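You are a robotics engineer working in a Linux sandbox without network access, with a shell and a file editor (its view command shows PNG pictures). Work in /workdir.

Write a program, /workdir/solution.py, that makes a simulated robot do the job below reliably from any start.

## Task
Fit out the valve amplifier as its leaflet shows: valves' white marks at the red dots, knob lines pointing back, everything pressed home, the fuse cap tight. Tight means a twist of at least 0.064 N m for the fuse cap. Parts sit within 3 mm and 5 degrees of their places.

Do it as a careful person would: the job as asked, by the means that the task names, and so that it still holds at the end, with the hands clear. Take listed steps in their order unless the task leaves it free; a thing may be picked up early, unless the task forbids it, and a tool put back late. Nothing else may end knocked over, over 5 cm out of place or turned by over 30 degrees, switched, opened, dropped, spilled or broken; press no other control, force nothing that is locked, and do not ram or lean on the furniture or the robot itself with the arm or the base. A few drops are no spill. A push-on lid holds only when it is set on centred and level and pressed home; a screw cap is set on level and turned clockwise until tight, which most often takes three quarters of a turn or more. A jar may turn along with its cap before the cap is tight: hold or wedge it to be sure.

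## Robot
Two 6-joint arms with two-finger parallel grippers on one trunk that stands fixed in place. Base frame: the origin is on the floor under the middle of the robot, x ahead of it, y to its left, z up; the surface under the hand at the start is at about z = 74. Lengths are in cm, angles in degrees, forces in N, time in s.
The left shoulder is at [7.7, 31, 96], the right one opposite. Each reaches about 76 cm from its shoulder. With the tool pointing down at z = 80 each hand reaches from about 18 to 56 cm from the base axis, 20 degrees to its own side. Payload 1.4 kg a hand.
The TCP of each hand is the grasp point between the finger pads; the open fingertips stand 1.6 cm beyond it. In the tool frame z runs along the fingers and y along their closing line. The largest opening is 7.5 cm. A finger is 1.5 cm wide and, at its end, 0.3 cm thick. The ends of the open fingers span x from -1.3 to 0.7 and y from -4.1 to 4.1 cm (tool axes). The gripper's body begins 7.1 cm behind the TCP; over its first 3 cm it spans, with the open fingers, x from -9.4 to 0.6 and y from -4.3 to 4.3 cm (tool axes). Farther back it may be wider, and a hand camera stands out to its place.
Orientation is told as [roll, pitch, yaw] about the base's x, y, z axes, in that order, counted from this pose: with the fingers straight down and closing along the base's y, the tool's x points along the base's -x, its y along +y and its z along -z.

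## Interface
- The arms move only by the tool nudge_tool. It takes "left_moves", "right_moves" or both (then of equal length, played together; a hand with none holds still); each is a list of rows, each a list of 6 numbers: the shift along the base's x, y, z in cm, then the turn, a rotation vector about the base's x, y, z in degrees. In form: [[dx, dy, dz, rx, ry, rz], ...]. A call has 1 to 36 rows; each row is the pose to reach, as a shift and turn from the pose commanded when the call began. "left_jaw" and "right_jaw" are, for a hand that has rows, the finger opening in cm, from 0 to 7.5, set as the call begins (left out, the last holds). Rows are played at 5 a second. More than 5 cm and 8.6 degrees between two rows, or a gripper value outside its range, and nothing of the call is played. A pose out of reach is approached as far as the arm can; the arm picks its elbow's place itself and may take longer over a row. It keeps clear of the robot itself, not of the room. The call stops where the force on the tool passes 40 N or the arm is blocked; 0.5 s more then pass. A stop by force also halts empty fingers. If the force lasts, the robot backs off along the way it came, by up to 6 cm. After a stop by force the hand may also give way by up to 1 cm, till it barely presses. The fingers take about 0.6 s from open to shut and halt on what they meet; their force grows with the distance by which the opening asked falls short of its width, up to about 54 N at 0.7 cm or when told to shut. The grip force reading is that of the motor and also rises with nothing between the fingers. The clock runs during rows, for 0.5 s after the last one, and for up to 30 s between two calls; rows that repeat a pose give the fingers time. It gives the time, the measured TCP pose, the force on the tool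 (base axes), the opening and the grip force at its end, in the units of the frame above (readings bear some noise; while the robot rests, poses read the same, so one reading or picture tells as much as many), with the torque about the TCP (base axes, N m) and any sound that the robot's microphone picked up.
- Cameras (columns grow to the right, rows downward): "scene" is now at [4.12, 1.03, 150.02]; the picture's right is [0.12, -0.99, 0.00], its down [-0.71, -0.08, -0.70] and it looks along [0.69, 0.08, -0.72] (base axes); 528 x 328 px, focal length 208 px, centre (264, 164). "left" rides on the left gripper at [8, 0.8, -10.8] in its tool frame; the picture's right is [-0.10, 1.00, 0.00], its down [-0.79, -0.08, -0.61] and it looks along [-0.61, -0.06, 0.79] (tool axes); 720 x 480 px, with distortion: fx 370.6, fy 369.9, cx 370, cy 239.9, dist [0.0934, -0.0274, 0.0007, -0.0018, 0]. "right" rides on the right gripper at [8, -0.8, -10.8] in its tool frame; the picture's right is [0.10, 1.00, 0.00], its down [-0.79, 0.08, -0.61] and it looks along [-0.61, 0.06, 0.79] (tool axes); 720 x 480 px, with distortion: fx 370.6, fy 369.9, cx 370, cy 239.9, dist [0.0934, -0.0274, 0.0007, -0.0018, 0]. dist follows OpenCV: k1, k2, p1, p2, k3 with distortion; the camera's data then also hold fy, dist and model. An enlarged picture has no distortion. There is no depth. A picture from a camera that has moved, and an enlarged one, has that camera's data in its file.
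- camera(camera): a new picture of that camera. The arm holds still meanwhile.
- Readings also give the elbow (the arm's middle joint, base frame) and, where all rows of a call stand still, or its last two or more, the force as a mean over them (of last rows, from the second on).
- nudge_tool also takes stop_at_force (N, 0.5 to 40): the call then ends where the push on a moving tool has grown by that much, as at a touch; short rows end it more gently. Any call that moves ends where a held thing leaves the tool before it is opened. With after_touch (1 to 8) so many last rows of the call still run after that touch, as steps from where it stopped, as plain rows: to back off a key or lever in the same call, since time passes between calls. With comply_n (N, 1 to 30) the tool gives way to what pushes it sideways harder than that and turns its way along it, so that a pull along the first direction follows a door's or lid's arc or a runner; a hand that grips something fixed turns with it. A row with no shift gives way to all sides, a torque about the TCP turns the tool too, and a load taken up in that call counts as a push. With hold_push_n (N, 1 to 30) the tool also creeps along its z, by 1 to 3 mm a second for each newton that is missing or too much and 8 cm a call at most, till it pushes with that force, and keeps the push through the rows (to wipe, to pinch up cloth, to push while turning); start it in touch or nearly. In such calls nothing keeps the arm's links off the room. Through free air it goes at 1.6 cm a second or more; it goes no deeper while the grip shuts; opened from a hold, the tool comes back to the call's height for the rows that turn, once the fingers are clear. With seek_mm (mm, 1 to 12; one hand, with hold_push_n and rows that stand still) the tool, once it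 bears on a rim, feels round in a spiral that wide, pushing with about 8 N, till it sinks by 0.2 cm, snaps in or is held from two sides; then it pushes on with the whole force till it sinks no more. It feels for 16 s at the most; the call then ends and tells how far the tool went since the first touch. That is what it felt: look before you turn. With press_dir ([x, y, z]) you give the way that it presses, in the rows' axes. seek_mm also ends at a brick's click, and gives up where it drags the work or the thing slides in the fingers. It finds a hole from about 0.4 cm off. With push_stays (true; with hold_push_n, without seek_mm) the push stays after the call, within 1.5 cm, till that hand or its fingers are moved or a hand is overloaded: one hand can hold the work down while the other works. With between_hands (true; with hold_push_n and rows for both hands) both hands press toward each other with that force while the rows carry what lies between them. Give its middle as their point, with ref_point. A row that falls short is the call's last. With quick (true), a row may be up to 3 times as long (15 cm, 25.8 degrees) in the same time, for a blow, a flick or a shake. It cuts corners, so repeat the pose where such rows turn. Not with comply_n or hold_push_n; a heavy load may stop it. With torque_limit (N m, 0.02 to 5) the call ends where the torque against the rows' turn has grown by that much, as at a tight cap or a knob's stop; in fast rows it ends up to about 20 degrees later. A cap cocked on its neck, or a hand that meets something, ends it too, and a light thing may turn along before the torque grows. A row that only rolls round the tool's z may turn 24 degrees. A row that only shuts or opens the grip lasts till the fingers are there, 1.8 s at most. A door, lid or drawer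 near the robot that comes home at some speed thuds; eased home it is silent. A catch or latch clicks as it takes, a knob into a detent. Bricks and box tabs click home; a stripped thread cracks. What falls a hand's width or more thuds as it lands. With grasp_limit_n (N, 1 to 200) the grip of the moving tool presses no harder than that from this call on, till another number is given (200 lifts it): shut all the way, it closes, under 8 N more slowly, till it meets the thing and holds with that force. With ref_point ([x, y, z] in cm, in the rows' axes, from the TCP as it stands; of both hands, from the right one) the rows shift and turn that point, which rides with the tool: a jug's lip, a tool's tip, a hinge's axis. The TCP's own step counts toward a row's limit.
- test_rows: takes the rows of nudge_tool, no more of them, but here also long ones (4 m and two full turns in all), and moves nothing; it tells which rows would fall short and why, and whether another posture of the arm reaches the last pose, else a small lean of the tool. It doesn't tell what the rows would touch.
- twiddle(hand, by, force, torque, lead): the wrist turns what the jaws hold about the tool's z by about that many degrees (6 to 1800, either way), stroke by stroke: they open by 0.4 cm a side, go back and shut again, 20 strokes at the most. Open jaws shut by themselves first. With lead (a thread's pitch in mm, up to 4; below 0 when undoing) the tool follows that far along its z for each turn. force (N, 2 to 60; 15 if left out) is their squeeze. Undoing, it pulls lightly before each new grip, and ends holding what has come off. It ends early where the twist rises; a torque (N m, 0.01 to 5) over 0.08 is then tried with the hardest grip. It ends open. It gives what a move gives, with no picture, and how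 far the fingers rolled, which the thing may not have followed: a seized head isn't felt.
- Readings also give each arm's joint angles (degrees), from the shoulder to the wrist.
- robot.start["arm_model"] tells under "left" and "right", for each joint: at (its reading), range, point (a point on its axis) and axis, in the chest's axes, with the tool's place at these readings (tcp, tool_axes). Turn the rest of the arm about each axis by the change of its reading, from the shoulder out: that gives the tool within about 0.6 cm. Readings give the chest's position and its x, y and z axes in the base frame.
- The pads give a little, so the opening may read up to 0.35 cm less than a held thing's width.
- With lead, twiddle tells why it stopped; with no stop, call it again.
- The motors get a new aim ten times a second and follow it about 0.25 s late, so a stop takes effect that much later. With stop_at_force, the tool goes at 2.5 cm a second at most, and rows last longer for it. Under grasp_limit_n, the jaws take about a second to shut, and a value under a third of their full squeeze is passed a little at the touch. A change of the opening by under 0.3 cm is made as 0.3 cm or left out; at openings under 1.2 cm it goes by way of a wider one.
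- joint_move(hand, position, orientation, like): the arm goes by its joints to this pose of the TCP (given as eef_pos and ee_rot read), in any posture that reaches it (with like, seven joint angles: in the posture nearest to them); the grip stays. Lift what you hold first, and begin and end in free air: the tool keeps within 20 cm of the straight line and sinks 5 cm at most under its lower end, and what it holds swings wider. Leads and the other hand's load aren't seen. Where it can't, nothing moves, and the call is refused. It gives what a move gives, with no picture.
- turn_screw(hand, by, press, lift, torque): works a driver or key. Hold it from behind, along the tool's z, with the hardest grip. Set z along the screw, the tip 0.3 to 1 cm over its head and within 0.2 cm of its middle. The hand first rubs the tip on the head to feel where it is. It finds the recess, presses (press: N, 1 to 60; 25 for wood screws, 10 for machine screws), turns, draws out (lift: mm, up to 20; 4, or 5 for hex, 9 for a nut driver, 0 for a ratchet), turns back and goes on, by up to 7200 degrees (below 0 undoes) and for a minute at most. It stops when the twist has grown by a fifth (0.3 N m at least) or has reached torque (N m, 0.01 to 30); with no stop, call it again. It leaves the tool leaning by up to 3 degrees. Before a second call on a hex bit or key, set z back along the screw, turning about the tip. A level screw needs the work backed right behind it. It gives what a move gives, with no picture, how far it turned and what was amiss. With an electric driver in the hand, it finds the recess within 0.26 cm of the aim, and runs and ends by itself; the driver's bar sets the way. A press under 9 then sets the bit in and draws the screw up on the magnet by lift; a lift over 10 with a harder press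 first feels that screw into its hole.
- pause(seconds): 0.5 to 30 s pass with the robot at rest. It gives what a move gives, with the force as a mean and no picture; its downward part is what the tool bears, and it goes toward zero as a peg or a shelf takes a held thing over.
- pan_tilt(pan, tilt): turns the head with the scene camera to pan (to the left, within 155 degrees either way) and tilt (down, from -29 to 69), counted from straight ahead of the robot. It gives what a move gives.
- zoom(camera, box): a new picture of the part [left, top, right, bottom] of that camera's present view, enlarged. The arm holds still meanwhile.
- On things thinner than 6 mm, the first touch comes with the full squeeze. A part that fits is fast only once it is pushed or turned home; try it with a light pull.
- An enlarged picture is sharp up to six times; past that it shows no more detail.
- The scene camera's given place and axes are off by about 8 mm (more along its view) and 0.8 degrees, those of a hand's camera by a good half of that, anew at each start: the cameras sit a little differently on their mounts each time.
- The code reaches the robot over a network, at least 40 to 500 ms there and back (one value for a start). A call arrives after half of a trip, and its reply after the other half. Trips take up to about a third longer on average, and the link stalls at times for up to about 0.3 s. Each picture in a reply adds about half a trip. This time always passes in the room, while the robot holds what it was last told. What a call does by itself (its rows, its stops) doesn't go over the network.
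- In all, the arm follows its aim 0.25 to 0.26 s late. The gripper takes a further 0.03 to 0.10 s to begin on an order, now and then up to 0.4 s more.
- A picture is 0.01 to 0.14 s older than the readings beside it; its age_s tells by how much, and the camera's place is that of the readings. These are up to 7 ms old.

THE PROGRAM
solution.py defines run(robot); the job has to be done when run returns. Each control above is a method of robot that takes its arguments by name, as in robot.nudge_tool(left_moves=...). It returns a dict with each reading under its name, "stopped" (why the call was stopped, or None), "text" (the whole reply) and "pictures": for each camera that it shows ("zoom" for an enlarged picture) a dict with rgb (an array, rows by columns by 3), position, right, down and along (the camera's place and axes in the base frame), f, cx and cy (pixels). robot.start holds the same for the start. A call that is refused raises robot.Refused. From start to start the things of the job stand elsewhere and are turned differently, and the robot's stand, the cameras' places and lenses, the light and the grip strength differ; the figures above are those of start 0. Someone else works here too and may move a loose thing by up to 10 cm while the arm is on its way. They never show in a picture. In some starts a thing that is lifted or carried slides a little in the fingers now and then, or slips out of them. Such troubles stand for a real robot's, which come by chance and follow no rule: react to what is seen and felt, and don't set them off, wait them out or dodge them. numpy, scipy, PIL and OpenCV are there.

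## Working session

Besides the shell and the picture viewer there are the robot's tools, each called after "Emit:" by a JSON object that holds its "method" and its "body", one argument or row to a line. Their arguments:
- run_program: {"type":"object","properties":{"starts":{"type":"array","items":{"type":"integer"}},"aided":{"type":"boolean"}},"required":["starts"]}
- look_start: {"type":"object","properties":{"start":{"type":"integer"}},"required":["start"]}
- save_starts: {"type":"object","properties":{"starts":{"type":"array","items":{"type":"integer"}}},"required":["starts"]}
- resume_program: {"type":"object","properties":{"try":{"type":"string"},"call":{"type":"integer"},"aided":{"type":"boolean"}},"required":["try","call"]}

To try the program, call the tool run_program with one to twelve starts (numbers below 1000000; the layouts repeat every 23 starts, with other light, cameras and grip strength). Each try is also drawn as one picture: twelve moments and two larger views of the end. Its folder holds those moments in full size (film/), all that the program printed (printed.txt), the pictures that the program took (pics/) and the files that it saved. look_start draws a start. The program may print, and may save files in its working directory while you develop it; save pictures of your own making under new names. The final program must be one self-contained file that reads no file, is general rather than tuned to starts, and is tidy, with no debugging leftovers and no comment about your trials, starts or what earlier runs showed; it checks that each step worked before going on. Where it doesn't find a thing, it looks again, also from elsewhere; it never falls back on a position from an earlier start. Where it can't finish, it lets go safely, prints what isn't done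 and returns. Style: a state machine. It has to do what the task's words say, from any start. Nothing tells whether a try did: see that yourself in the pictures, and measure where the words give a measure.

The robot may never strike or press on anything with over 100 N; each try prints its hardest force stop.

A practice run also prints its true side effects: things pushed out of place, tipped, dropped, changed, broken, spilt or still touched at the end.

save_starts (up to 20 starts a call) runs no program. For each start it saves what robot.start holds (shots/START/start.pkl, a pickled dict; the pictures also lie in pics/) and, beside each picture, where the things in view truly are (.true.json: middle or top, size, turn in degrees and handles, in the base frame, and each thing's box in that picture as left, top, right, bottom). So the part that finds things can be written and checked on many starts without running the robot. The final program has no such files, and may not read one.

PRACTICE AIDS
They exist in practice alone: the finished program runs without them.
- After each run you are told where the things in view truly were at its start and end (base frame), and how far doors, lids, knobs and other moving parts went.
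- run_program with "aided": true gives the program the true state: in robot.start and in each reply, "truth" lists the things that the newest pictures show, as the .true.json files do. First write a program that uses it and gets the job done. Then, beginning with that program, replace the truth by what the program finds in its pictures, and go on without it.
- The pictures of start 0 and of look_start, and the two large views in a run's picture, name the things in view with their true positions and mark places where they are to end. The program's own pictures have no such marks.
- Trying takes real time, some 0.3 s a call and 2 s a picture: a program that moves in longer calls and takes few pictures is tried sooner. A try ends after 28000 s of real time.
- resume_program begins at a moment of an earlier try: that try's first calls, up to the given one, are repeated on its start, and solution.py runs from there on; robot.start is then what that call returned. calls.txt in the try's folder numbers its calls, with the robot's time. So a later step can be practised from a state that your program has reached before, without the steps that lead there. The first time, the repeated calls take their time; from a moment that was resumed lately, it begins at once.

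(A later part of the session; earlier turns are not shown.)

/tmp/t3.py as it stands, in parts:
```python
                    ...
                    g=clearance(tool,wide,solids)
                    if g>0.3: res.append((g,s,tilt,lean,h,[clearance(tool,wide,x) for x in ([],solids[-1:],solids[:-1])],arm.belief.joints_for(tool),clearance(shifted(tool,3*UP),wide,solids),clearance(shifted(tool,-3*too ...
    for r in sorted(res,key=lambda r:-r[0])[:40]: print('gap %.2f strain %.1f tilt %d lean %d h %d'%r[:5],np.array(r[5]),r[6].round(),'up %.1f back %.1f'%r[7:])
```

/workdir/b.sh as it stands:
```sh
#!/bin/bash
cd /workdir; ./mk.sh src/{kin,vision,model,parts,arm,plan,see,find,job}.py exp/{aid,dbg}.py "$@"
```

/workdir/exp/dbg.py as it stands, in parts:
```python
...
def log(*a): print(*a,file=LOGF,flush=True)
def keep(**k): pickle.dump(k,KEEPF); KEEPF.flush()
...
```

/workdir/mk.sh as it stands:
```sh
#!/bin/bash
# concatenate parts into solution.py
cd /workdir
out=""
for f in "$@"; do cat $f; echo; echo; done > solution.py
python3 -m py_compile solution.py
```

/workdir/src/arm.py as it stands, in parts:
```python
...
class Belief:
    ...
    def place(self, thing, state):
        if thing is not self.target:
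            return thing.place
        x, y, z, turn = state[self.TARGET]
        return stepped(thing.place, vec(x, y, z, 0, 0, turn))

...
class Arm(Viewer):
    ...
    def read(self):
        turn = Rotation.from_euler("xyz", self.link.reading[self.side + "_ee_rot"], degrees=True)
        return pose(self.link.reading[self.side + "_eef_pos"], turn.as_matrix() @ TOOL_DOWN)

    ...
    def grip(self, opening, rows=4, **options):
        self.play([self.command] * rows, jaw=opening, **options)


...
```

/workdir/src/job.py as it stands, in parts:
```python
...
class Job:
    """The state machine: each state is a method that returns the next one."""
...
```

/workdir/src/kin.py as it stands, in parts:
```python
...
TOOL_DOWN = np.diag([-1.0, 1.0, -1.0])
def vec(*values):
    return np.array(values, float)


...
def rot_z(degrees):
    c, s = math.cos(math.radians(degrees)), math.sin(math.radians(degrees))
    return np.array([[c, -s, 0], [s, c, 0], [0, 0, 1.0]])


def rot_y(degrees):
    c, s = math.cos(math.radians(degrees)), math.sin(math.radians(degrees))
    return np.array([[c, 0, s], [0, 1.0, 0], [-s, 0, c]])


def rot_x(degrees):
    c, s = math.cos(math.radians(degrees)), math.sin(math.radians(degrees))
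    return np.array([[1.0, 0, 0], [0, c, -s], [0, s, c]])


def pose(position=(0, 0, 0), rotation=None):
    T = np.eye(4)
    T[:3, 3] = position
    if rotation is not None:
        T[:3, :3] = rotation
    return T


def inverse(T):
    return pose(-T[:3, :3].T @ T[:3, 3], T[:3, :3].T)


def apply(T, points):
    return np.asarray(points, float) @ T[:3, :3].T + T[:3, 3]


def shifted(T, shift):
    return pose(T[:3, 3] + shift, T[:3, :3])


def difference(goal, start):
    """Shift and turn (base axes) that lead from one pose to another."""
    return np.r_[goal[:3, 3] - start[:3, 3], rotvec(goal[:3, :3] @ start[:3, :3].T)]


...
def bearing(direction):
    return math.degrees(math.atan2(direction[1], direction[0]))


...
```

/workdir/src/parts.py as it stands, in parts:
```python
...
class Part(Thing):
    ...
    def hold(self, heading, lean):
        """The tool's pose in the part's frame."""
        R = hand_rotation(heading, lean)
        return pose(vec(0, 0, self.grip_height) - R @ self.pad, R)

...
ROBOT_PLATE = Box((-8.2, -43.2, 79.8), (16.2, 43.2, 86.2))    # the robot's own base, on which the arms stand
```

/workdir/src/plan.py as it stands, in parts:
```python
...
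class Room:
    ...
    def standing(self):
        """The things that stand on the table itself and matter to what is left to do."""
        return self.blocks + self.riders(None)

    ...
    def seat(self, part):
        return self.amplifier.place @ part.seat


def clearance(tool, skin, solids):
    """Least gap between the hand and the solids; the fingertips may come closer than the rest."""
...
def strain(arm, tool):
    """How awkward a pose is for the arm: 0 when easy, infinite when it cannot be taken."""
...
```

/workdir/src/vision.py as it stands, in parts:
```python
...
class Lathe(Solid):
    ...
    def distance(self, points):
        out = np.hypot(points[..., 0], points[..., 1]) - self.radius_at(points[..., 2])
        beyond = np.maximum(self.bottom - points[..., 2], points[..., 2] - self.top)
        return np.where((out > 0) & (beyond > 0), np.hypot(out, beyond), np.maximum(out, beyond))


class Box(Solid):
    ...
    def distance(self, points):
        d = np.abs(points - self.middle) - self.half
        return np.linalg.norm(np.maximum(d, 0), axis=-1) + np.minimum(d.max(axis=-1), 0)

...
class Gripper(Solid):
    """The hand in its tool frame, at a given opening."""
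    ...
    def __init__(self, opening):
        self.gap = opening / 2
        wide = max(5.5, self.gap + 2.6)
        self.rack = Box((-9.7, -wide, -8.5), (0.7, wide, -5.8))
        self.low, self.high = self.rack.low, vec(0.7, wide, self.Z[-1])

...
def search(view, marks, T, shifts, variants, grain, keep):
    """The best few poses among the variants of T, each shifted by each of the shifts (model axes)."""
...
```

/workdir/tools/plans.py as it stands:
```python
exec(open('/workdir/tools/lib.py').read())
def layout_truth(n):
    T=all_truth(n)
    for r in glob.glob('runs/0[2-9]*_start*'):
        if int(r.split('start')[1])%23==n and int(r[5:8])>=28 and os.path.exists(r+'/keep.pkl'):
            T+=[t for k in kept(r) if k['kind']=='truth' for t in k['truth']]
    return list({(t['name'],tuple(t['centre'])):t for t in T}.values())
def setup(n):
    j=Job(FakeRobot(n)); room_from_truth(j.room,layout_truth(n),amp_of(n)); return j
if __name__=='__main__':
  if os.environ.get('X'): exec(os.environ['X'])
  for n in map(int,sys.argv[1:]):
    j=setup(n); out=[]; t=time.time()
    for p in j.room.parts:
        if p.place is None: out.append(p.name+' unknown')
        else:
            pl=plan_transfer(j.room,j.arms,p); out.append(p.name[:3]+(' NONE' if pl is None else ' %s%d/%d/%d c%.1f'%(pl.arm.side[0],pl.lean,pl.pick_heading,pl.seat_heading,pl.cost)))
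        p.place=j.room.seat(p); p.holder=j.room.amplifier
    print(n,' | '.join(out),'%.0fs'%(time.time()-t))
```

View /workdir/shots/18/pics/000_scene.png

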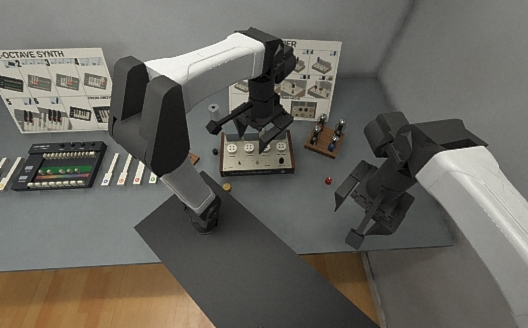

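```bash
cd /workdir && sed -i 's/if g>0.3:/if g>-1.0:/' /tmp/t3.py && python3 /tmp/t3.py | head -30
```

```text
[[-148.  -88.    2.  -88.    2. -118.]
 [ 173.  118.  175.   88.  178.  118.]] 13.758224990969651 [ 6. 30. 96.]
gap 0.27 strain 0.6 tilt -16 lean -20 h -180 [0.64 0.27 0.27] [  3.  23. 150.  26. 107. -81.] up 0.3 back 1.2
gap 0.24 strain 0.6 tilt -8 lean -30 h -160 [0.71 0.55 0.24] [  6.  30. 144.  29. 111. -56.] up 0.5 back 1.4
gap 0.11 strain 0.8 tilt 16 lean -10 h -120 [0.68 0.34 0.11] [ -4.  14. 156.  12. 109. -26.] up 0.8 back 1.0
gap 0.10 strain 0.5 tilt -8 lean -20 h -160 [0.95 0.1  0.19] [ -1.  22. 148.  25. 105. -64.] up 0.1 back 0.9
gap 0.08 strain 0.9 tilt 24 lean -20 h -130 [0.29 0.29 0.08] [  7.  23. 153.  13. 120. -20.] up 0.4 back 0.6
gap 0.08 strain 1.1 tilt 16 lean 40 h 0 [0.41 0.08 0.15] [ -2.  21. 149.  29. 129.  95.] up 0.1 back 0.9
gap 0.06 strain 0.5 tilt -16 lean -10 h -180 [0.68 0.19 0.06] [ -5.  19. 150.  28. 100. -89.] up 0.2 back 1.0
gap 0.06 strain 0.7 tilt -16 lean -30 h -180 [0.35 0.06 0.35] [ 11.  30. 148.  26. 114. -72.] up -0.2 back 0.7
gap 0.04 strain 0.6 tilt -16 lean -30 h -170 [0.35 0.35 0.04] [  7.  32. 143.  31. 111. -66.] up 0.8 back 1.3
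gap 0.04 strain 1.7 tilt 24 lean 50 h 0 [0.07 0.07 0.04] [  5.  33. 141.  41. 135. 104.] up 0.6 back 1.4
gap 0.01 strain 1.1 tilt 24 lean 40 h -10 [0.14 0.03 0.01] [  1.  24. 147.  30. 131.  86.] up 0.0 back 0.8
gap -0.01 strain 0.7 tilt 0 lean -40 h -160 [-0.01 -0.01 -0.01] [ 13.  37. 142.  28. 120. -43.] up 0.2 back 1.0
gap -0.04 strain 0.5 tilt -16 lean -20 h -170 [ 0.64  0.61 -0.04] [  0.  25. 146.  30. 105. -74.] up 0.6 back 0.9
gap -0.04 strain 0.6 tilt 0 lean -30 h -150 [ 1.08  0.58 -0.04] [  5.  30. 144.  27. 112. -45.] up 0.6 back 0.9
gap -0.05 strain 1.3 tilt 16 lean 40 h 10 [ 0.41  0.41 -0.05] [ -5.  24. 145.  36. 126. 103.] up 0.9 back 1.1
gap -0.05 strain 0.6 tilt -24 lean -30 h -180 [-0.05 -0.05 -0.05] [ 10.  35. 142.  34. 113. -75.] up 0.2 back 1.3
gap -0.06 strain 0.5 tilt -8 lean -10 h -150 [ 0.99  0.04 -0.06] [-11.  17. 149.  25.  96. -65.] up 0.0 back 0.7
gap -0.08 strain 0.6 tilt 0 lean -20 h -150 [ 1.28 -0.08  0.29] [ -1.  20. 150.  21. 106. -53.] up -0.1 back 0.5
gap -0.08 strain 0.7 tilt 8 lean -10 h -130 [ 0.99  0.17 -0.08] [ -7.  13. 155.  14. 103. -40.] up 0.2 back 0.4
gap -0.08 strain 0.7 tilt 8 lean -30 h -150 [ 0.71 -0.08  0.63] [  8.  28. 148.  21. 116. -40.] up -0.1 back 0.5
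gap -0.10 strain 1.2 tilt 32 lean 40 h -20 [-0.1 -0.1 -0.1] [  5.  28. 145.  31. 134.  79.] up -0.5 back 0.3
gap -0.10 strain 0.9 tilt 16 lean 30 h 0 [ 0.45  0.21 -0.1 ] [-11.  16. 150.  27. 121.  85.] up 0.2 back 1.1
gap -0.10 strain 0.6 tilt 0 lean -10 h -140 [ 1.33 -0.1  -0.08] [-10.  14. 153.  19.  98. -53.] up -0.1 back 0.3
gap -0.11 strain 1.9 tilt 16 lean 50 h 0 [ 0.4  -0.11  0.4 ] [  6.  27. 147.  34. 135. 107.] up -0.1 back 0.7
gap -0.13 strain 0.7 tilt -8 lean -30 h -170 [ 0.71 -0.13  0.71] [  9.  28. 149.  24. 114. -63.] up -0.1 back 0.6
gap -0.16 strain 0.5 tilt -24 lean -20 h -180 [ 0.29  0.29 -0.16] [  3.  29. 143.  34. 106. -82.] up 1.0 back 0.8
gap -0.16 strain 0.6 tilt 0 lean -40 h -150 [-0.01 -0.01 -0.16] [  9.  39. 137.  34. 117. -38.] up 0.4 back 0.6
gap -0.16 strain 0.6 tilt -24 lean -10 h 170 [ 0.4  -0.16 -0.04] [ -2.  24. 146.  33. 102. -96.] up -0.2 back 0.8
```

```bash
cd /workdir && python3 /tmp/t3.py early | head -16; python3 - <<'EOF'
exec(open('/workdir/tools/plans.py').read().split("if __name__")[0])
for n in (10,13,18,11,14,21):
    j=setup(n); print(n,[(t.name,t.place[:2,3].round(1).tolist(),round(bearing(t.place[:3,0]))) for t in [j.room.amplifier]+j.room.standing() if t.place is not None])
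EOF
```

```text
[[-148.  -88.    2.  -88.    2. -118.]
 [ 173.  118.  175.   88.  178.  118.]] 13.758224990969651 [ 6. 30. 96.]
gap 0.27 strain 0.6 tilt -16 lean -20 h -180 [0.64 0.27 0.27] [  3.  23. 150.  26. 107. -81.] up 0.3 back 1.2
gap 0.24 strain 0.6 tilt -8 lean -30 h -160 [0.71 0.55 0.24] [  6.  30. 144.  29. 111. -56.] up 0.5 back 1.4
gap 0.11 strain 0.8 tilt 16 lean -10 h -120 [0.68 0.34 0.11] [ -4.  14. 156.  12. 109. -26.] up 0.8 back 1.0
gap 0.10 strain 0.5 tilt -8 lean -20 h -160 [0.95 0.1  0.19] [ -1.  22. 148.  25. 105. -64.] up 0.1 back 0.9
gap 0.08 strain 0.9 tilt 24 lean -20 h -130 [0.29 0.29 0.08] [  7.  23. 153.  13. 120. -20.] up 0.4 back 0.6
gap 0.08 strain 1.1 tilt 16 lean 40 h 0 [0.41 0.08 0.15] [ -2.  21. 149.  29. 129.  95.] up 0.1 back 0.9
gap 0.06 strain 0.5 tilt -16 lean -10 h -180 [0.68 0.19 0.06] [ -5.  19. 150.  28. 100. -89.] up 0.2 back 1.0
gap 0.06 strain 0.7 tilt -16 lean -30 h -180 [0.35 0.06 0.35] [ 11.  30. 148.  26. 114. -72.] up -0.2 back 0.7
gap 0.04 strain 0.6 tilt -16 lean -30 h -170 [0.35 0.35 0.04] [  7.  32. 143.  31. 111. -66.] up 0.8 back 1.3
gap 0.04 strain 1.7 tilt 24 lean 50 h 0 [0.07 0.07 0.04] [  5.  33. 141.  41. 135. 104.] up 0.6 back 1.4
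gap 0.03 strain 1.3 tilt 16 lean 40 h 10 [0.41 0.41 0.03] [ -5.  24. 145.  36. 126. 103.] up 0.9 back 1.1
gap 0.01 strain 1.1 tilt 24 lean 40 h -10 [0.14 0.03 0.01] [  1.  24. 147.  30. 131.  86.] up 0.0 back 0.8
gap -0.01 strain 0.7 tilt 0 lean -40 h -160 [-0.01 -0.01 -0.01] [ 13.  37. 142.  28. 120. -43.] up 0.2 back 1.0
gap -0.04 strain 0.5 tilt -16 lean -20 h -170 [ 0.64  0.61 -0.04] [  0.  25. 146.  30. 105. -74.] up 0.6 back 0.9
10 [('amplifier', [36.6, 39.5], 45), ('valve block', [62.0, 27.0], 34), ('fuse block', [28.0, 55.9], 64), ('shield', [33.9, 60.6], 59), ('fuse cap', [11.6, 51.6], 26), ('small knob', [46.2, 9.8], 29), ('large knob', [18.6, 34.0], 85)]
13 [('amplifier', [36.6, 39.5], 45), ('valve block', [57.8, 26.7], 45), ('fuse block', [26.5, 54.3], 57), ('shield', [23.5, 62.3], 38), ('fuse cap', [18.9, 53.4], 14), ('small knob', [44.8, 13.2], 11), ('large knob', [19.5, 47.1], 64)]
18 [('amplifier', [36.6, 39.5], 45), ('valve block', [60.1, 24.5], 16), ('fuse block', [19.3, 57.1], 13), ('shield', [38.0, 63.4], 70), ('fuse cap', [27.3, 52.6], 46), ('small knob', [46.0, 13.2], 26), ('large knob', [19.8, 38.2], 96)]
11 [('amplifier', [39.5, -36.6], -45), ('valve block', [19.3, -48.7], -51), ('fuse block', [52.3, -23.9], -22), ('shield', [61.6, -30.3], -36), ('fuse cap', [51.9, -15.2], -39), ('small knob', [28.4, -55.1], -98), ('large knob', [41.4, -13.2], 31)]
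14 [('amplifier', [39.5, -36.6], -45), ('valve block', [21.2, -51.1], -48), ('fuse block', [52.8, -25.1], -36), ('shield', [58.1, -28.9], -66), ('fuse cap', [44.8, -11.0], -76), ('small knob', [10.0, -63.8], -77), ('large knob', [35.3, -19.0], 23)]
21 [('amplifier', [39.5, -36.6], -45), ('valve block', [32.1, -61.5], -29), ('fuse block', [62.2, -27.8], -16), ('shield', [61.2, -37.1], -41), ('fuse cap', [37.2, -15.3], -75), ('small knob', [12.2, -47.3], -41), ('large knob', [43.6, -14.6], -27)]
```

```bash
cd /workdir && cat > /tmp/t4.py <<'EOF'
exec(open('/workdir/tools/plans.py').read().split("if __name__")[0])
for n,name in ((18,'large knob'),(10,'large knob')):
    j=setup(n); part=[p for p in j.room.parts if p.name==name][0]
    for p in j.room.parts:
        if p is part: break
        p.place=j.room.seat(p)
    solids=j.room.solids(without=part); arm=j.arms[0]
    for label,opening,gh,pad,maxtilt in (('grip',4.3,1.3,(-.3,0,.8),16),('high',4.0,1.5,(-.1,0,1.2),16),('high0',4.0,1.5,(-.1,0,1.2),0),('high8',4.0,1.5,(-.1,0,1.2),8),('top',0,1.9,(-.1,0,1.6),45),('top3',3,1.9,(-.1,1.6,1.6),45),('top3',3,1.9,(-.1,-1.6,1.6),45)):
        skin=np.concatenate(Gripper(opening).skin())
        def tool_of(x):
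            R=rot_z(x[0])@rot_x(np.clip(x[2],-maxtilt,maxtilt))@rot_y(-x[1])@TOOL_DOWN; return part.place@pose(vec(0,0,gh)-R@vec(*pad),R)
        def f(x):
            T=tool_of(x); s=strain(arm,T)
            return 10 if s>4 else -clearance(T,skin,solids)
        seeds=sorted((f(x),x) for x in itertools.product(range(-180,180,15),range(-45,56,15),(-maxtilt*.8,0,maxtilt*.8)))[:5]
        res=sorted(((r.fun,r.x.round().tolist()) for r in (optimize.minimize(f,x,method='Nelder-Mead',options=dict(maxfev=150,initial_simplex=np.r_[[x],x+6*np.eye(3)])) for _,x in seeds)))
        T=tool_of(res[0][1]); P=apply(T,skin); d=ROBOT_PLATE.distance(P); dd=np.min([s.distance(apply(inverse(at),P)) for s,at in solids[:-1]],axis=0)
        print(n,label,[('%.2f'%-a,b) for a,b in res[:3]],'plate',skin[d.argmin()],P[d.argmin()],'amp',skin[dd.argmin()])
EOF
python3 /tmp/t4.py
```

```text
18 grip [('0.54', [-159.0, -35.0, -5.0]), ('0.54', [-159.0, -35.0, -5.0]), ('0.53', [8.0, 49.0, 13.0])] plate [ 0.7 -5.5 -5.8] [16.73 33.31 81.74] amp [ 0.55  4.28 -3.93]
18 high [('0.79', [-161.0, -35.0, -7.0]), ('0.72', [6.0, 51.0, 16.0]), ('0.65', [-158.0, -26.0, -7.0])] plate [ 0.7 -5.5 -5.8] [16.96 33.17 82.32] amp [-2.77  5.5  -5.8 ]
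18 high0 [('0.67', [-154.0, -34.0, 8.0]), ('0.67', [-154.0, -34.0, 8.0]), ('0.67', [-154.0, -34.0, 8.0])] plate [ 0.7 -5.5 -5.8] [16.86 32.53 81.75] amp [-4.5  5.5 -5.8]
18 high8 [('0.69', [-163.0, -35.0, -9.0]), ('0.57', [-151.0, -36.0, 7.0]), ('0.55', [-150.0, -36.0, 14.0])] plate [ 0.7 -5.5 -5.8] [16.89 33.32 82.4 ] amp [-1.03  5.5  -5.8 ]
18 top [('1.60', [-116.0, -10.0, 17.0]), ('1.60', [-116.0, -10.0, 17.0]), ('1.06', [-9.0, 44.0, 31.0])] plate [ 0.7 -5.5 -5.8] [17.73 31.05 81.39] amp [-5.19  1.72 -3.24]
18 top3 [('1.42', [-112.0, -7.0, 11.0]), ('1.08', [-96.0, 2.0, 0.0]), ('1.08', [-96.0, 2.0, -0.0])] plate [ 0.7 -5.5 -5.8] [17.59 30.11 81.85] amp [-5.19  3.22 -3.24]
18 top3 [('1.25', [-174.0, -36.0, -6.0]), ('1.22', [-169.0, -38.0, -2.0]), ('1.22', [-136.0, -29.0, 35.0])] plate [ 0.7 -5.5 -5.8] [17.44 33.91 82.73] amp [0.55 1.8  1.6 ]
10 grip [('1.05', [-123.0, -31.0, -0.0]), ('1.05', [-123.0, -31.0, -0.0]), ('1.03', [-123.0, -32.0, -0.0])] plate [ 0.7 -5.5 -5.8] [17.22 28.1  81.47] amp [-9.7  5.5 -8.5]
10 high [('1.45', [-97.0, -10.0, 9.0]), ('1.45', [-96.0, -9.0, 8.0]), ('1.38', [-125.0, -34.0, -0.0])] plate [  8.5  -2.  -10.1] [11.41 31.49 87.65] amp [-7.56  4.6  -4.62]
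10 high0 [('1.18', [-98.0, -7.0, -26.0]), ('1.18', [-98.0, -7.0, -26.0]), ('1.18', [-98.0, -7.0, -26.0])] plate [ 0.7 -5.5 -5.8] [17.42 28.63 82.55] amp [-7.56  4.6  -4.62]
10 high8 [('1.45', [-97.0, -9.0, 10.0]), ('1.45', [-97.0, -9.0, 27.0]), ('1.45', [-96.0, -9.0, 12.0])] plate [ 0.7 -5.5 -5.8] [17.56 27.65 81.71] amp [-7.56  4.6  -4.62]
10 top [('2.15', [-92.0, -11.0, 11.0]), ('2.03', [-164.0, -20.0, -33.0]), ('1.72', [-82.0, -5.0, 7.0])] plate [ 0.7 -5.5 -5.8] [18.39 27.16 82.13] amp [-7.97  5.5  -5.8 ]
10 top3 [('2.18', [-88.0, -9.0, 5.0]), ('2.18', [-88.0, -9.0, 5.0]), ('2.18', [-88.0, -9.0, 5.0])] plate [ 0.55 -2.9  -2.55] [18.35 29.15 79.69] amp [-7.56  4.1  -4.62]
10 top3 [('2.21', [-94.0, -12.0, 18.0]), ('2.07', [-99.0, -16.0, 23.0]), ('1.99', [-101.0, -17.0, 20.0])] plate [  8.5  -2.  -10.1] [11.99 30.52 88.36] amp [-9.61  1.5  -5.31]
```

```bash
cd /workdir
cat > exp/t1.py <<'EOF'
def run(robot):
    j=Job(robot); JOB[0]=j; j.verbose=False; arm=j.arms[0]
    part=j.room.parts[-1]; part.place=pose((19.8,38.2,74),rot_z(96)); skin=np.concatenate(Gripper(4.0).skin())
    for h,lean in ((-154,-34),(-110,-10)):
      for dx in (3,2,1.5,1,.5,0,-.5,-1,-2):
        T=shifted(part.place@part.hold(h,lean)@pose((-.2,0,-.6)),(dx,0,0))
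        above=T@pose((0,0,-12))
        r=robot.test_rows(left_moves=[difference(above,arm.command).tolist(),difference(T,arm.command).tolist()])
        log(h,lean,dx,'gap %.2f'%ROBOT_PLATE.distance(apply(T,skin)).min(),r['text'][:400].replace('\n',' | '))
EOF
./b.sh exp/t1.py
```

```text
(no output)
```

Emit:
{"method": "run_program", "body": {
  "starts": [18],
  "aided": true
}}

```text
start 18: the program ran to its end; ended at 3 s after 18 calls; force stops 0; side effects: none; picture: runs/030_start18/film.png
truly, at the start (base frame, cm): small driver valve middle [57.6, 20.0, 79.0], turned -29.0 degrees; black output valve middle [55.7, 26.9, 79.9], turned -44.0 degrees; black output valve middle [64.5, 22.0, 79.9], turned -114.0 degrees; red rectifier valve middle [62.6, 28.9, 79.6], turned -94.0 degrees; valve shield middle [38.0, 63.4, 78.8], turned -20.0 degrees; fuse cap middle [27.3, 52.6, 75.1], turned -44.0 degrees; large knob middle [19.8, 38.2, 74.9], turned 6.0 degrees; small knob middle [46.0, 13.2, 74.9], turned -64.0 degrees; valve amplifier middle [36.8, 39.6, 79.7], turned -45.0 degrees; fuse block middle [19.3, 57.1, 74.8], turned -77.0 degrees; valve block middle [60.1, 24.5, 75.0], turned -74.0 degrees; white f key middle [8.3, 63.4, 74.8], turned -46.0 degrees; amplifier leaflet middle [64.9, 51.8, 87.3], turned -53.0 degrees
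truly, at the end (base frame, cm): small driver valve middle [57.6, 20.0, 79.0], turned -29.0 degrees; black output valve middle [55.7, 26.9, 79.9], turned -44.0 degrees; black output valve middle [64.5, 22.0, 79.9], turned -114.0 degrees; red rectifier valve middle [62.6, 28.9, 79.6], turned -94.0 degrees; valve shield middle [38.0, 63.4, 78.8], turned -20.0 degrees; fuse cap middle [27.3, 52.6, 75.1], turned -44.0 degrees; large knob middle [19.8, 38.2, 74.9], turned 6.0 degrees; small knob middle [46.0, 13.2, 74.9], turned -64.0 degrees; valve amplifier middle [36.8, 39.6, 79.7], turned -45.0 degrees; fuse block middle [19.3, 57.1, 74.8], turned -77.0 degrees; valve block middle [60.1, 24.5, 75.0], turned -74.0 degrees; white f key middle [8.3, 63.4, 74.8], turned -46.0 degrees; amplifier leaflet middle [64.9, 51.8, 87.3], turned -53.0 degrees
```

```bash
cd /workdir && cut -c1-420 runs/030_start18/log.txt
```

```text
-154 -34 3 gap 3.72 every row is in reach
-154 -34 2 gap 2.72 every row is in reach
-154 -34 1.5 gap 2.22 every row is in reach
-154 -34 1 gap 1.72 every row is in reach
-154 -34 0.5 gap 1.22 every row is in reach
-154 -34 0 gap 0.72 left hand would fall short: row 2 (row 2: the arm would meet the robot's body; short by 0.9 cm and 0.0 degrees; no clear posture reaches the last pose from here; it does with the tool turned by [-7.0, 11.0, 8.0] degrees about the base axes)
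-154 -34 -0.5 gap 0.22 left hand would fall short: row 2 (row 2: the arm would meet the robot's body; short by 2.5 cm and 0.0 degrees; no clear posture reaches the last pose from here; it does with the tool turned by [-7.0, 11.0, 8.0] degrees about the base axes)
-154 -34 -1 gap -0.28 left hand would fall short: row 2 (row 2: the arm would meet the robot's body; short by 4.4 cm and 0.0 degrees; no clear posture reaches the last pose from here; it does with the tool turned by [4.0, 13.0, 6.0] degrees about the base axes)
-154 -34 -2 gap -1.28 left hand would fall short: row 2 (row 2: the arm would meet the robot's body; short by 8.1 cm and 0.0 degrees; no clear posture reaches the last pose from here)
-110 -10 3 gap 1.92 every row is in reach
-110 -10 2 gap 1.92 every row is in reach
-110 -10 1.5 gap 1.92 every row is in reach
-110 -10 1 gap 1.92 every row is in reach
-110 -10 0.5 gap 1.92 every row is in reach
-110 -10 0 gap 1.92 every row is in reach
-110 -10 -0.5 gap 1.92 every row is in reach
-110 -10 -1 gap 1.72 every row is in reach
-110 -10 -2 gap 0.72 every row is in reach
```

```bash
cd /workdir && cat > exp/t1.py <<'EOF'
import re
def run(robot):
    j=Job(robot); JOB[0]=j; j.verbose=False; arm=j.arms[0]
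    part=j.room.parts[-1]; part.place=pose((19.8,36.2,74),rot_z(96))
    for jaw in (7.5,4.0):
      arm.grip(jaw,rows=5); skin=np.concatenate(Gripper(jaw).skin())
      for h,lean in list(itertools.product((-180,-165,-150,-135,-120,-100,-80,-20,0,20),(-35,-20,-5,20,45)))[::1 if jaw==4 else 4]:
        T=shifted(part.place@part.hold(h,lean)@pose((-.2,0,-.6)),(-3,0,0)); far=shifted(T,(16,0,0))
        if strain(arm,far)>9 or strain(arm,shifted(T,(4,0,0)))>9: continue
        r=robot.test_rows(left_moves=[difference(shifted(far,(0,0,15)),arm.command).tolist(),difference(far,arm.command).tolist(),difference(T,arm.command).tolist()])
        m=re.search(r'row 3: ([^;]*); short by ([\d.]+) cm and ([\d.]+)',r['text'])
        if not m: log(jaw,h,lean,r['text'][:200]); continue
        P=apply(shifted(T,(float(m[2]),0,0)),skin); d=ROBOT_PLATE.distance(P)
        keep(kind='stop',T=shifted(T,(float(m[2]),0,0)),jaw=jaw,why=m[1])
        log(jaw,h,lean,m[1],m[2],m[3],'gap %.2f'%d.min(),skin[d.argmin()],P[d.argmin()])
EOF
./b.sh exp/t1.py
```

```text
(no output)
```

Emit:
{"method": "run_program", "body": {
  "starts": [18],
  "aided": true
}}

```text
start 18: the program ran to its end; ended at 12 s after 53 calls; force stops 0; side effects: none; picture: runs/031_start18/film.png
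truly, at the start (base frame, cm): small driver valve middle [57.6, 20.0, 79.0], turned -29.0 degrees; black output valve middle [55.7, 26.9, 79.9], turned -44.0 degrees; black output valve middle [64.5, 22.0, 79.9], turned -114.0 degrees; red rectifier valve middle [62.6, 28.9, 79.6], turned -94.0 degrees; valve shield middle [38.0, 63.4, 78.8], turned -20.0 degrees; fuse cap middle [27.3, 52.6, 75.1], turned -44.0 degrees; large knob middle [19.8, 38.2, 74.9], turned 6.0 degrees; small knob middle [46.0, 13.2, 74.9], turned -64.0 degrees; valve amplifier middle [36.8, 39.6, 79.7], turned -45.0 degrees; fuse block middle [19.3, 57.1, 74.8], turned -77.0 degrees; valve block middle [60.1, 24.5, 75.0], turned -74.0 degrees; white f key middle [8.3, 63.4, 74.8], turned -46.0 degrees; amplifier leaflet middle [64.9, 51.8, 87.3], turned -53.0 degrees
truly, at the end (base frame, cm): small driver valve middle [57.6, 20.0, 79.0], turned -29.0 degrees; black output valve middle [55.7, 26.9, 79.9], turned -44.0 degrees; black output valve middle [64.5, 22.0, 79.9], turned -114.0 degrees; red rectifier valve middle [62.6, 28.9, 79.6], turned -94.0 degrees; valve shield middle [38.0, 63.4, 78.8], turned -20.0 degrees; fuse cap middle [27.3, 52.6, 75.1], turned -44.0 degrees; large knob middle [19.8, 38.2, 74.9], turned 6.0 degrees; small knob middle [46.0, 13.2, 74.9], turned -64.0 degrees; valve amplifier middle [36.8, 39.6, 79.7], turned -45.0 degrees; fuse block middle [19.3, 57.1, 74.8], turned -77.0 degrees; valve block middle [60.1, 24.5, 75.0], turned -74.0 degrees; white f key middle [8.3, 63.4, 74.8], turned -46.0 degrees; amplifier leaflet middle [64.9, 51.8, 87.3], turned -53.0 degrees
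```

```bash
cd /workdir && cut -c1-220 runs/031_start18/log.txt
```

```text
7.5 -180 -35 the arm would meet the robot's body 5.5 0.0 gap 0.09 [ 0.55 -6.35 -4.62] [16.29 32.63 80.6 ]
7.5 -165 20 the arm would meet the robot's body 6.5 0.0 gap -0.31 [ 0.7  -6.35 -8.5 ] [15.89 37.79 84.33]
7.5 -150 -5 the arm would meet the robot's body 4.8 0.0 gap 0.16 [ 0.7  -6.35 -5.8 ] [16.36 32.6  82.54]
7.5 -135 -20 the arm would meet the robot's body 2.4 0.0 gap 0.13 [ 0.55 -6.35 -4.62] [16.33 30.35 81.18]
7.5 -120 -35 left hand would fall short: row 1 (row 1: joint 4 at its end (1 is at the shoulder); short by 1.9 cm and 9.0 degrees; another posture of the arm reaches the last pose)
7.5 -100 20 the arm would meet the robot's body 14.1 0.0 gap 0.40 [ 10.2  -2.  -11.8] [16.6  35.19 84.18]
7.5 -80 -5 the arm would meet the robot's body 1.5 0.0 gap 0.19 [ 0.7   6.35 -5.8 ] [16.39 42.26 82.54]
7.5 -20 -20 the arm would meet the robot's body 5.3 0.0 gap 0.09 [ 0.55  6.35 -4.62] [16.29 39.14 81.18]
7.5 0 -35 the arm would meet the robot's body 6.7 0.0 gap 0.23 [-2.77  6.35 -8.5 ] [16.36 43.36 81.88]
7.5 20 20 the arm would meet the robot's body 8.0 0.0 gap -0.02 [-9.61  6.35 -5.31] [16.18 39.39 84.86]
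4.0 -180 -35 the arm would meet the robot's body 3.8 0.0 gap -0.71 [ 0.7 -5.5 -5.8] [15.49 32.17 81.66]
4.0 -180 -20 the arm would meet the robot's body 4.0 0.0 gap -0.69 [ 0.7 -5.5 -5.8] [15.51 33.92 82.34]
4.0 -180 -5 the arm would meet the robot's body 4.2 0.0 gap -0.69 [ 0.7 -5.5 -5.8] [15.51 35.79 82.54]
4.0 -165 -35 the arm would meet the robot's body 2.7 0.0 gap -0.59 [ 0.7 -5.5 -5.8] [15.61 30.99 81.66]
4.0 -165 -20 the arm would meet the robot's body 3.4 0.0 gap -0.52 [ 0.7 -5.5 -5.8] [15.68 32.63 82.34]
4.0 -165 -5 the arm would meet the robot's body 3.8 0.0 gap -0.80 [ 0.7 -5.5 -5.8] [15.4  34.39 82.54]
4.0 -165 20 the arm would meet the robot's body 4.9 0.0 gap -1.12 [ 0.7 -5.5 -8.5] [15.08 38.09 84.33]
4.0 -150 -35 the arm would meet the robot's body 1.3 0.0 gap -0.51 [ 0.7 -5.5 -5.8] [15.69 30.16 81.66]
4.0 -150 -20 the arm would meet the robot's body 2.2 0.0 gap -0.64 [ 0.7 -5.5 -5.8] [15.56 31.58 82.34]
4.0 -150 -5 the arm would meet the robot's body 3.2 0.0 gap -0.75 [ 0.7 -5.5 -5.8] [15.45 33.1  82.54]
4.0 -150 20 the arm would meet the robot's body 5.3 0.0 gap -0.98 [ 0.7 -5.5 -8.5] [15.22 36.31 84.33]
4.0 -135 -35 the arm would meet the robot's body 0.4 0.0 gap 0.24 [ 0.7 -5.5 -5.8] [16.44 29.74 81.66]
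4.0 -135 -20 the arm would meet the robot's body 1.3 0.0 gap -0.23 [ 0.7 -5.5 -5.8] [15.97 30.85 82.34]
4.0 -135 -5 the arm would meet the robot's body 2.6 0.0 gap -0.39 [ 0.7 -5.5 -5.8] [15.81 32.03 82.54]
4.0 -135 20 the arm would meet the robot's body 9.0 0.0 gap -0.99 [  8.5  -2.  -10.1] [15.2  42.21 83.16]
4.0 -135 45 the arm would meet the robot's body 8.4 0.0 gap -0.34 [ 0.7 -5.5 -8.5] [15.86 36.69 81.73]
4.0 -120 -35 left hand would fall short: row 1 (row 1: joint 4 at its end (1 is at the shoulder); short by 1.9 cm and 9.0 degrees; another posture of the arm reaches the last pose)
4.0 -120 -20 the arm would meet the robot's body 0.4 0.0 gap 0.33 [ 0.7 -5.5 -5.8] [16.53 30.48 82.34]
4.0 -120 -5 the arm would meet the robot's body 1.6 0.0 gap -0.19 [ 0.7 -5.5 -5.8] [16.01 31.24 82.54]
4.0 -120 20 the arm would meet the robot's body 12.7 0.0 gap -0.48 [ 10.2  -2.  -11.8] [15.72 40.15 84.18]
4.0 -100 -35 left hand would fall short: row 1 (row 1: joint 4 at its end (1 is at the shoulder); short by 3.2 cm and 12.0 degrees; another posture of the arm reaches the last pose)
4.0 -100 -20 every row is in reach
4.0 -100 -5 the arm would meet the robot's body 0.7 0.0 gap 0.75 [ 0.7 -5.5 -5.8] [16.95 30.73 82.54]
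4.0 -100 20 the arm would meet the robot's body 14.1 0.0 gap 0.40 [ 10.2  -2.  -11.8] [16.6  35.19 84.18]
4.0 -80 -35 left hand would fall short: row 1, 2 (row 1: joint 4 at its end (1 is at the shoulder); short by 3.7 cm and 14.0 degrees; another posture of the arm reaches the last pose)
4.0 -80 -20 every row is in reach
4.0 -80 -5 the arm would meet the robot's body 1.5 0.0 gap 0.42 [ 0.7  5.5 -5.8] [16.62 41.44 82.54]
4.0 -80 20 the arm would meet the robot's body 13.7 0.0 gap 0.11 [ 10.2   2.  -11.8] [16.31 34.21 84.18]
4.0 -20 -35 the arm would meet the robot's body 3.1 0.0 gap -0.80 [ 0.7  5.5 -5.8] [15.4  40.9  81.66]
4.0 -20 -20 the arm would meet the robot's body 3.6 0.0 gap -0.72 [ 0.7  5.5 -5.8] [15.48 39.19 82.34]
4.0 -20 -5 the arm would meet the robot's body 4.0 0.0 gap -0.78 [ 0.7  5.5 -5.8] [15.42 37.37 82.54]
4.0 -20 20 the arm would meet the robot's body 5.2 0.0 gap -0.54 [ 0.7  5.5 -8.5] [15.66 33.52 84.33]
4.0 -20 45 the arm would meet the robot's body 5.5 0.0 gap -1.07 [ 0.7  5.5 -8.5] [15.13 30.19 81.73]
4.0 0 -35 the arm would meet the robot's body 5.0 0.0 gap -0.54 [-1.03  5.5  -8.5 ] [15.66 42.03 82.87]
4.0 0 -20 the arm would meet the robot's body 5.0 0.0 gap -0.56 [-4.5  5.5 -5.8] [15.64 42.19 80.56]
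4.0 0 -5 the arm would meet the robot's body 5.0 0.0 gap -0.60 [-6.23  5.5  -8.5 ] [15.6  42.56 84.63]
4.0 0 20 the arm would meet the robot's body 4.9 0.0 gap -0.66 [-9.7  5.5 -5.8] [15.54 42.15 85.35]
4.0 20 -35 the arm would meet the robot's body 7.5 0.0 gap -0.91 [-4.5  5.5 -8.5] [15.29 42.13 80.89]
4.0 20 -20 the arm would meet the robot's body 8.1 0.0 gap -0.25 [-6.23  5.5  -8.5 ] [15.95 42.01 82.51]
4.0 20 -5 the arm would meet the robot's body 7.9 0.0 gap -0.26 [-7.97  5.5  -8.5 ] [15.94 41.61 84.48]
4.0 20 20 the arm would meet the robot's body 6.4 0.0 gap -0.82 [-9.7  5.5 -5.8] [15.38 39.68 85.35]
```

```bash
cd /workdir && sed -i 's/wide = max(5.5, self.gap + 2.6)/wide = max(4.4, self.gap + 2.6, 5.5 - self.gap)/' src/vision.py && sed -i "s/for label,opening,gh,pad,maxtilt in .*/for label,opening,gh,pad,maxtilt in (('grip',4.3,1.3,(-.3,0,.8),0.01),('high',4.0,1.5,(-.1,0,1.2),0.01)):/" /tmp/t4.py && python3 /tmp/t4.py; python3 tools/plans.py 10 11 13 14 18 21
```

```text
18 grip [('0.71', [-156.0, -36.0, 16.0]), ('0.71', [-156.0, -36.0, 16.0]), ('0.71', [-156.0, -36.0, 4.0])] plate [ 0.55 -4.75 -4.62] [16.93 33.66 80.18] amp [-0.8   4.75 -4.62]
18 high [('1.08', [-156.0, -36.0, 18.0]), ('1.08', [-156.0, -36.0, 18.0]), ('1.08', [-156.0, -36.0, 17.0])] plate [ 0.55 -4.6  -4.62] [17.26 33.39 80.59] amp [-0.8   4.6  -4.62]
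10 grip [('1.16', [-120.0, -28.0, -0.0]), ('1.16', [-120.0, -28.0, -0.0]), ('1.16', [-120.0, -28.0, -0.0])] plate [ 0.55 -4.75 -4.62] [17.34 29.08 80.48] amp [-9.7   4.75 -8.5 ]
10 high [('1.54', [-121.0, -30.0, 6.0]), ('1.54', [-121.0, -30.0, 6.0]), ('1.54', [-121.0, -30.0, 6.0])] plate [ 0.55 -3.72 -3.24] [17.75 30.02 79.67] amp [-9.7  4.6 -8.5]
10 rec l35/-10/-10 c1.1 | out l30/-20/-20 c1.1 | out l40/0/0 c2.3 | dri l35/-50/-50 c2.2 | shi l25/-15/0 c0.7 | fus l25/-15/-10 c2.0 | fus l35/-15/-20 c2.1 | sma l35/10/10 c2.4 | lar NONE 11s
11 rec r20/10/10 c0.7 | out r20/0/0 c1.3 | out r25/50/50 c1.2 | dri r30/10/10 c6.4 | shi r35/15/0 c1.5 | fus r25/0/0 c2.1 | fus r35/60/-10 c1.4 | sma r30/30/30 c2.7 | lar r30/0/0 c1.5 11s
13 rec l30/-20/-20 c0.7 | out l25/-20/-20 c1.2 | out l35/-10/-10 c1.3 | dri l30/-50/-50 c1.9 | shi l25/30/0 c0.7 | fus l25/-30/-10 c2.0 | fus l35/0/-20 c1.8 | sma l35/10/10 c2.1 | lar l30/60/60 c15.8 12s
14 rec r20/10/10 c0.7 | out r20/-10/-10 c1.0 | out r25/50/50 c1.1 | dri r20/0/0 c1.0 | shi r30/45/0 c1.2 | fus r25/0/0 c2.2 | fus r35/105/-10 c1.4 | sma r35/10/10 c1.7 | lar r30/0/0 c1.7 11s
18 rec l35/0/0 c1.2 | out l25/-10/-10 c0.8 | out l40/0/0 c1.9 | dri l30/-30/-30 c1.3 | shi l25/-30/0 c0.7 | fus l25/30/-10 c2.1 | fus l40/-75/-20 c4.1 | sma l35/10/10 c2.3 | lar NONE 11s
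21 rec r25/0/0 c0.5 | out r25/-10/-10 c0.8 | out r25/50/50 c1.1 | dri r20/-10/-10 c1.1 | shi r30/45/0 c1.5 | fus r30/0/0 c2.8 | fus r35/105/-10 c1.6 | sma NONE | lar r30/0/0 c1.7 10s
```

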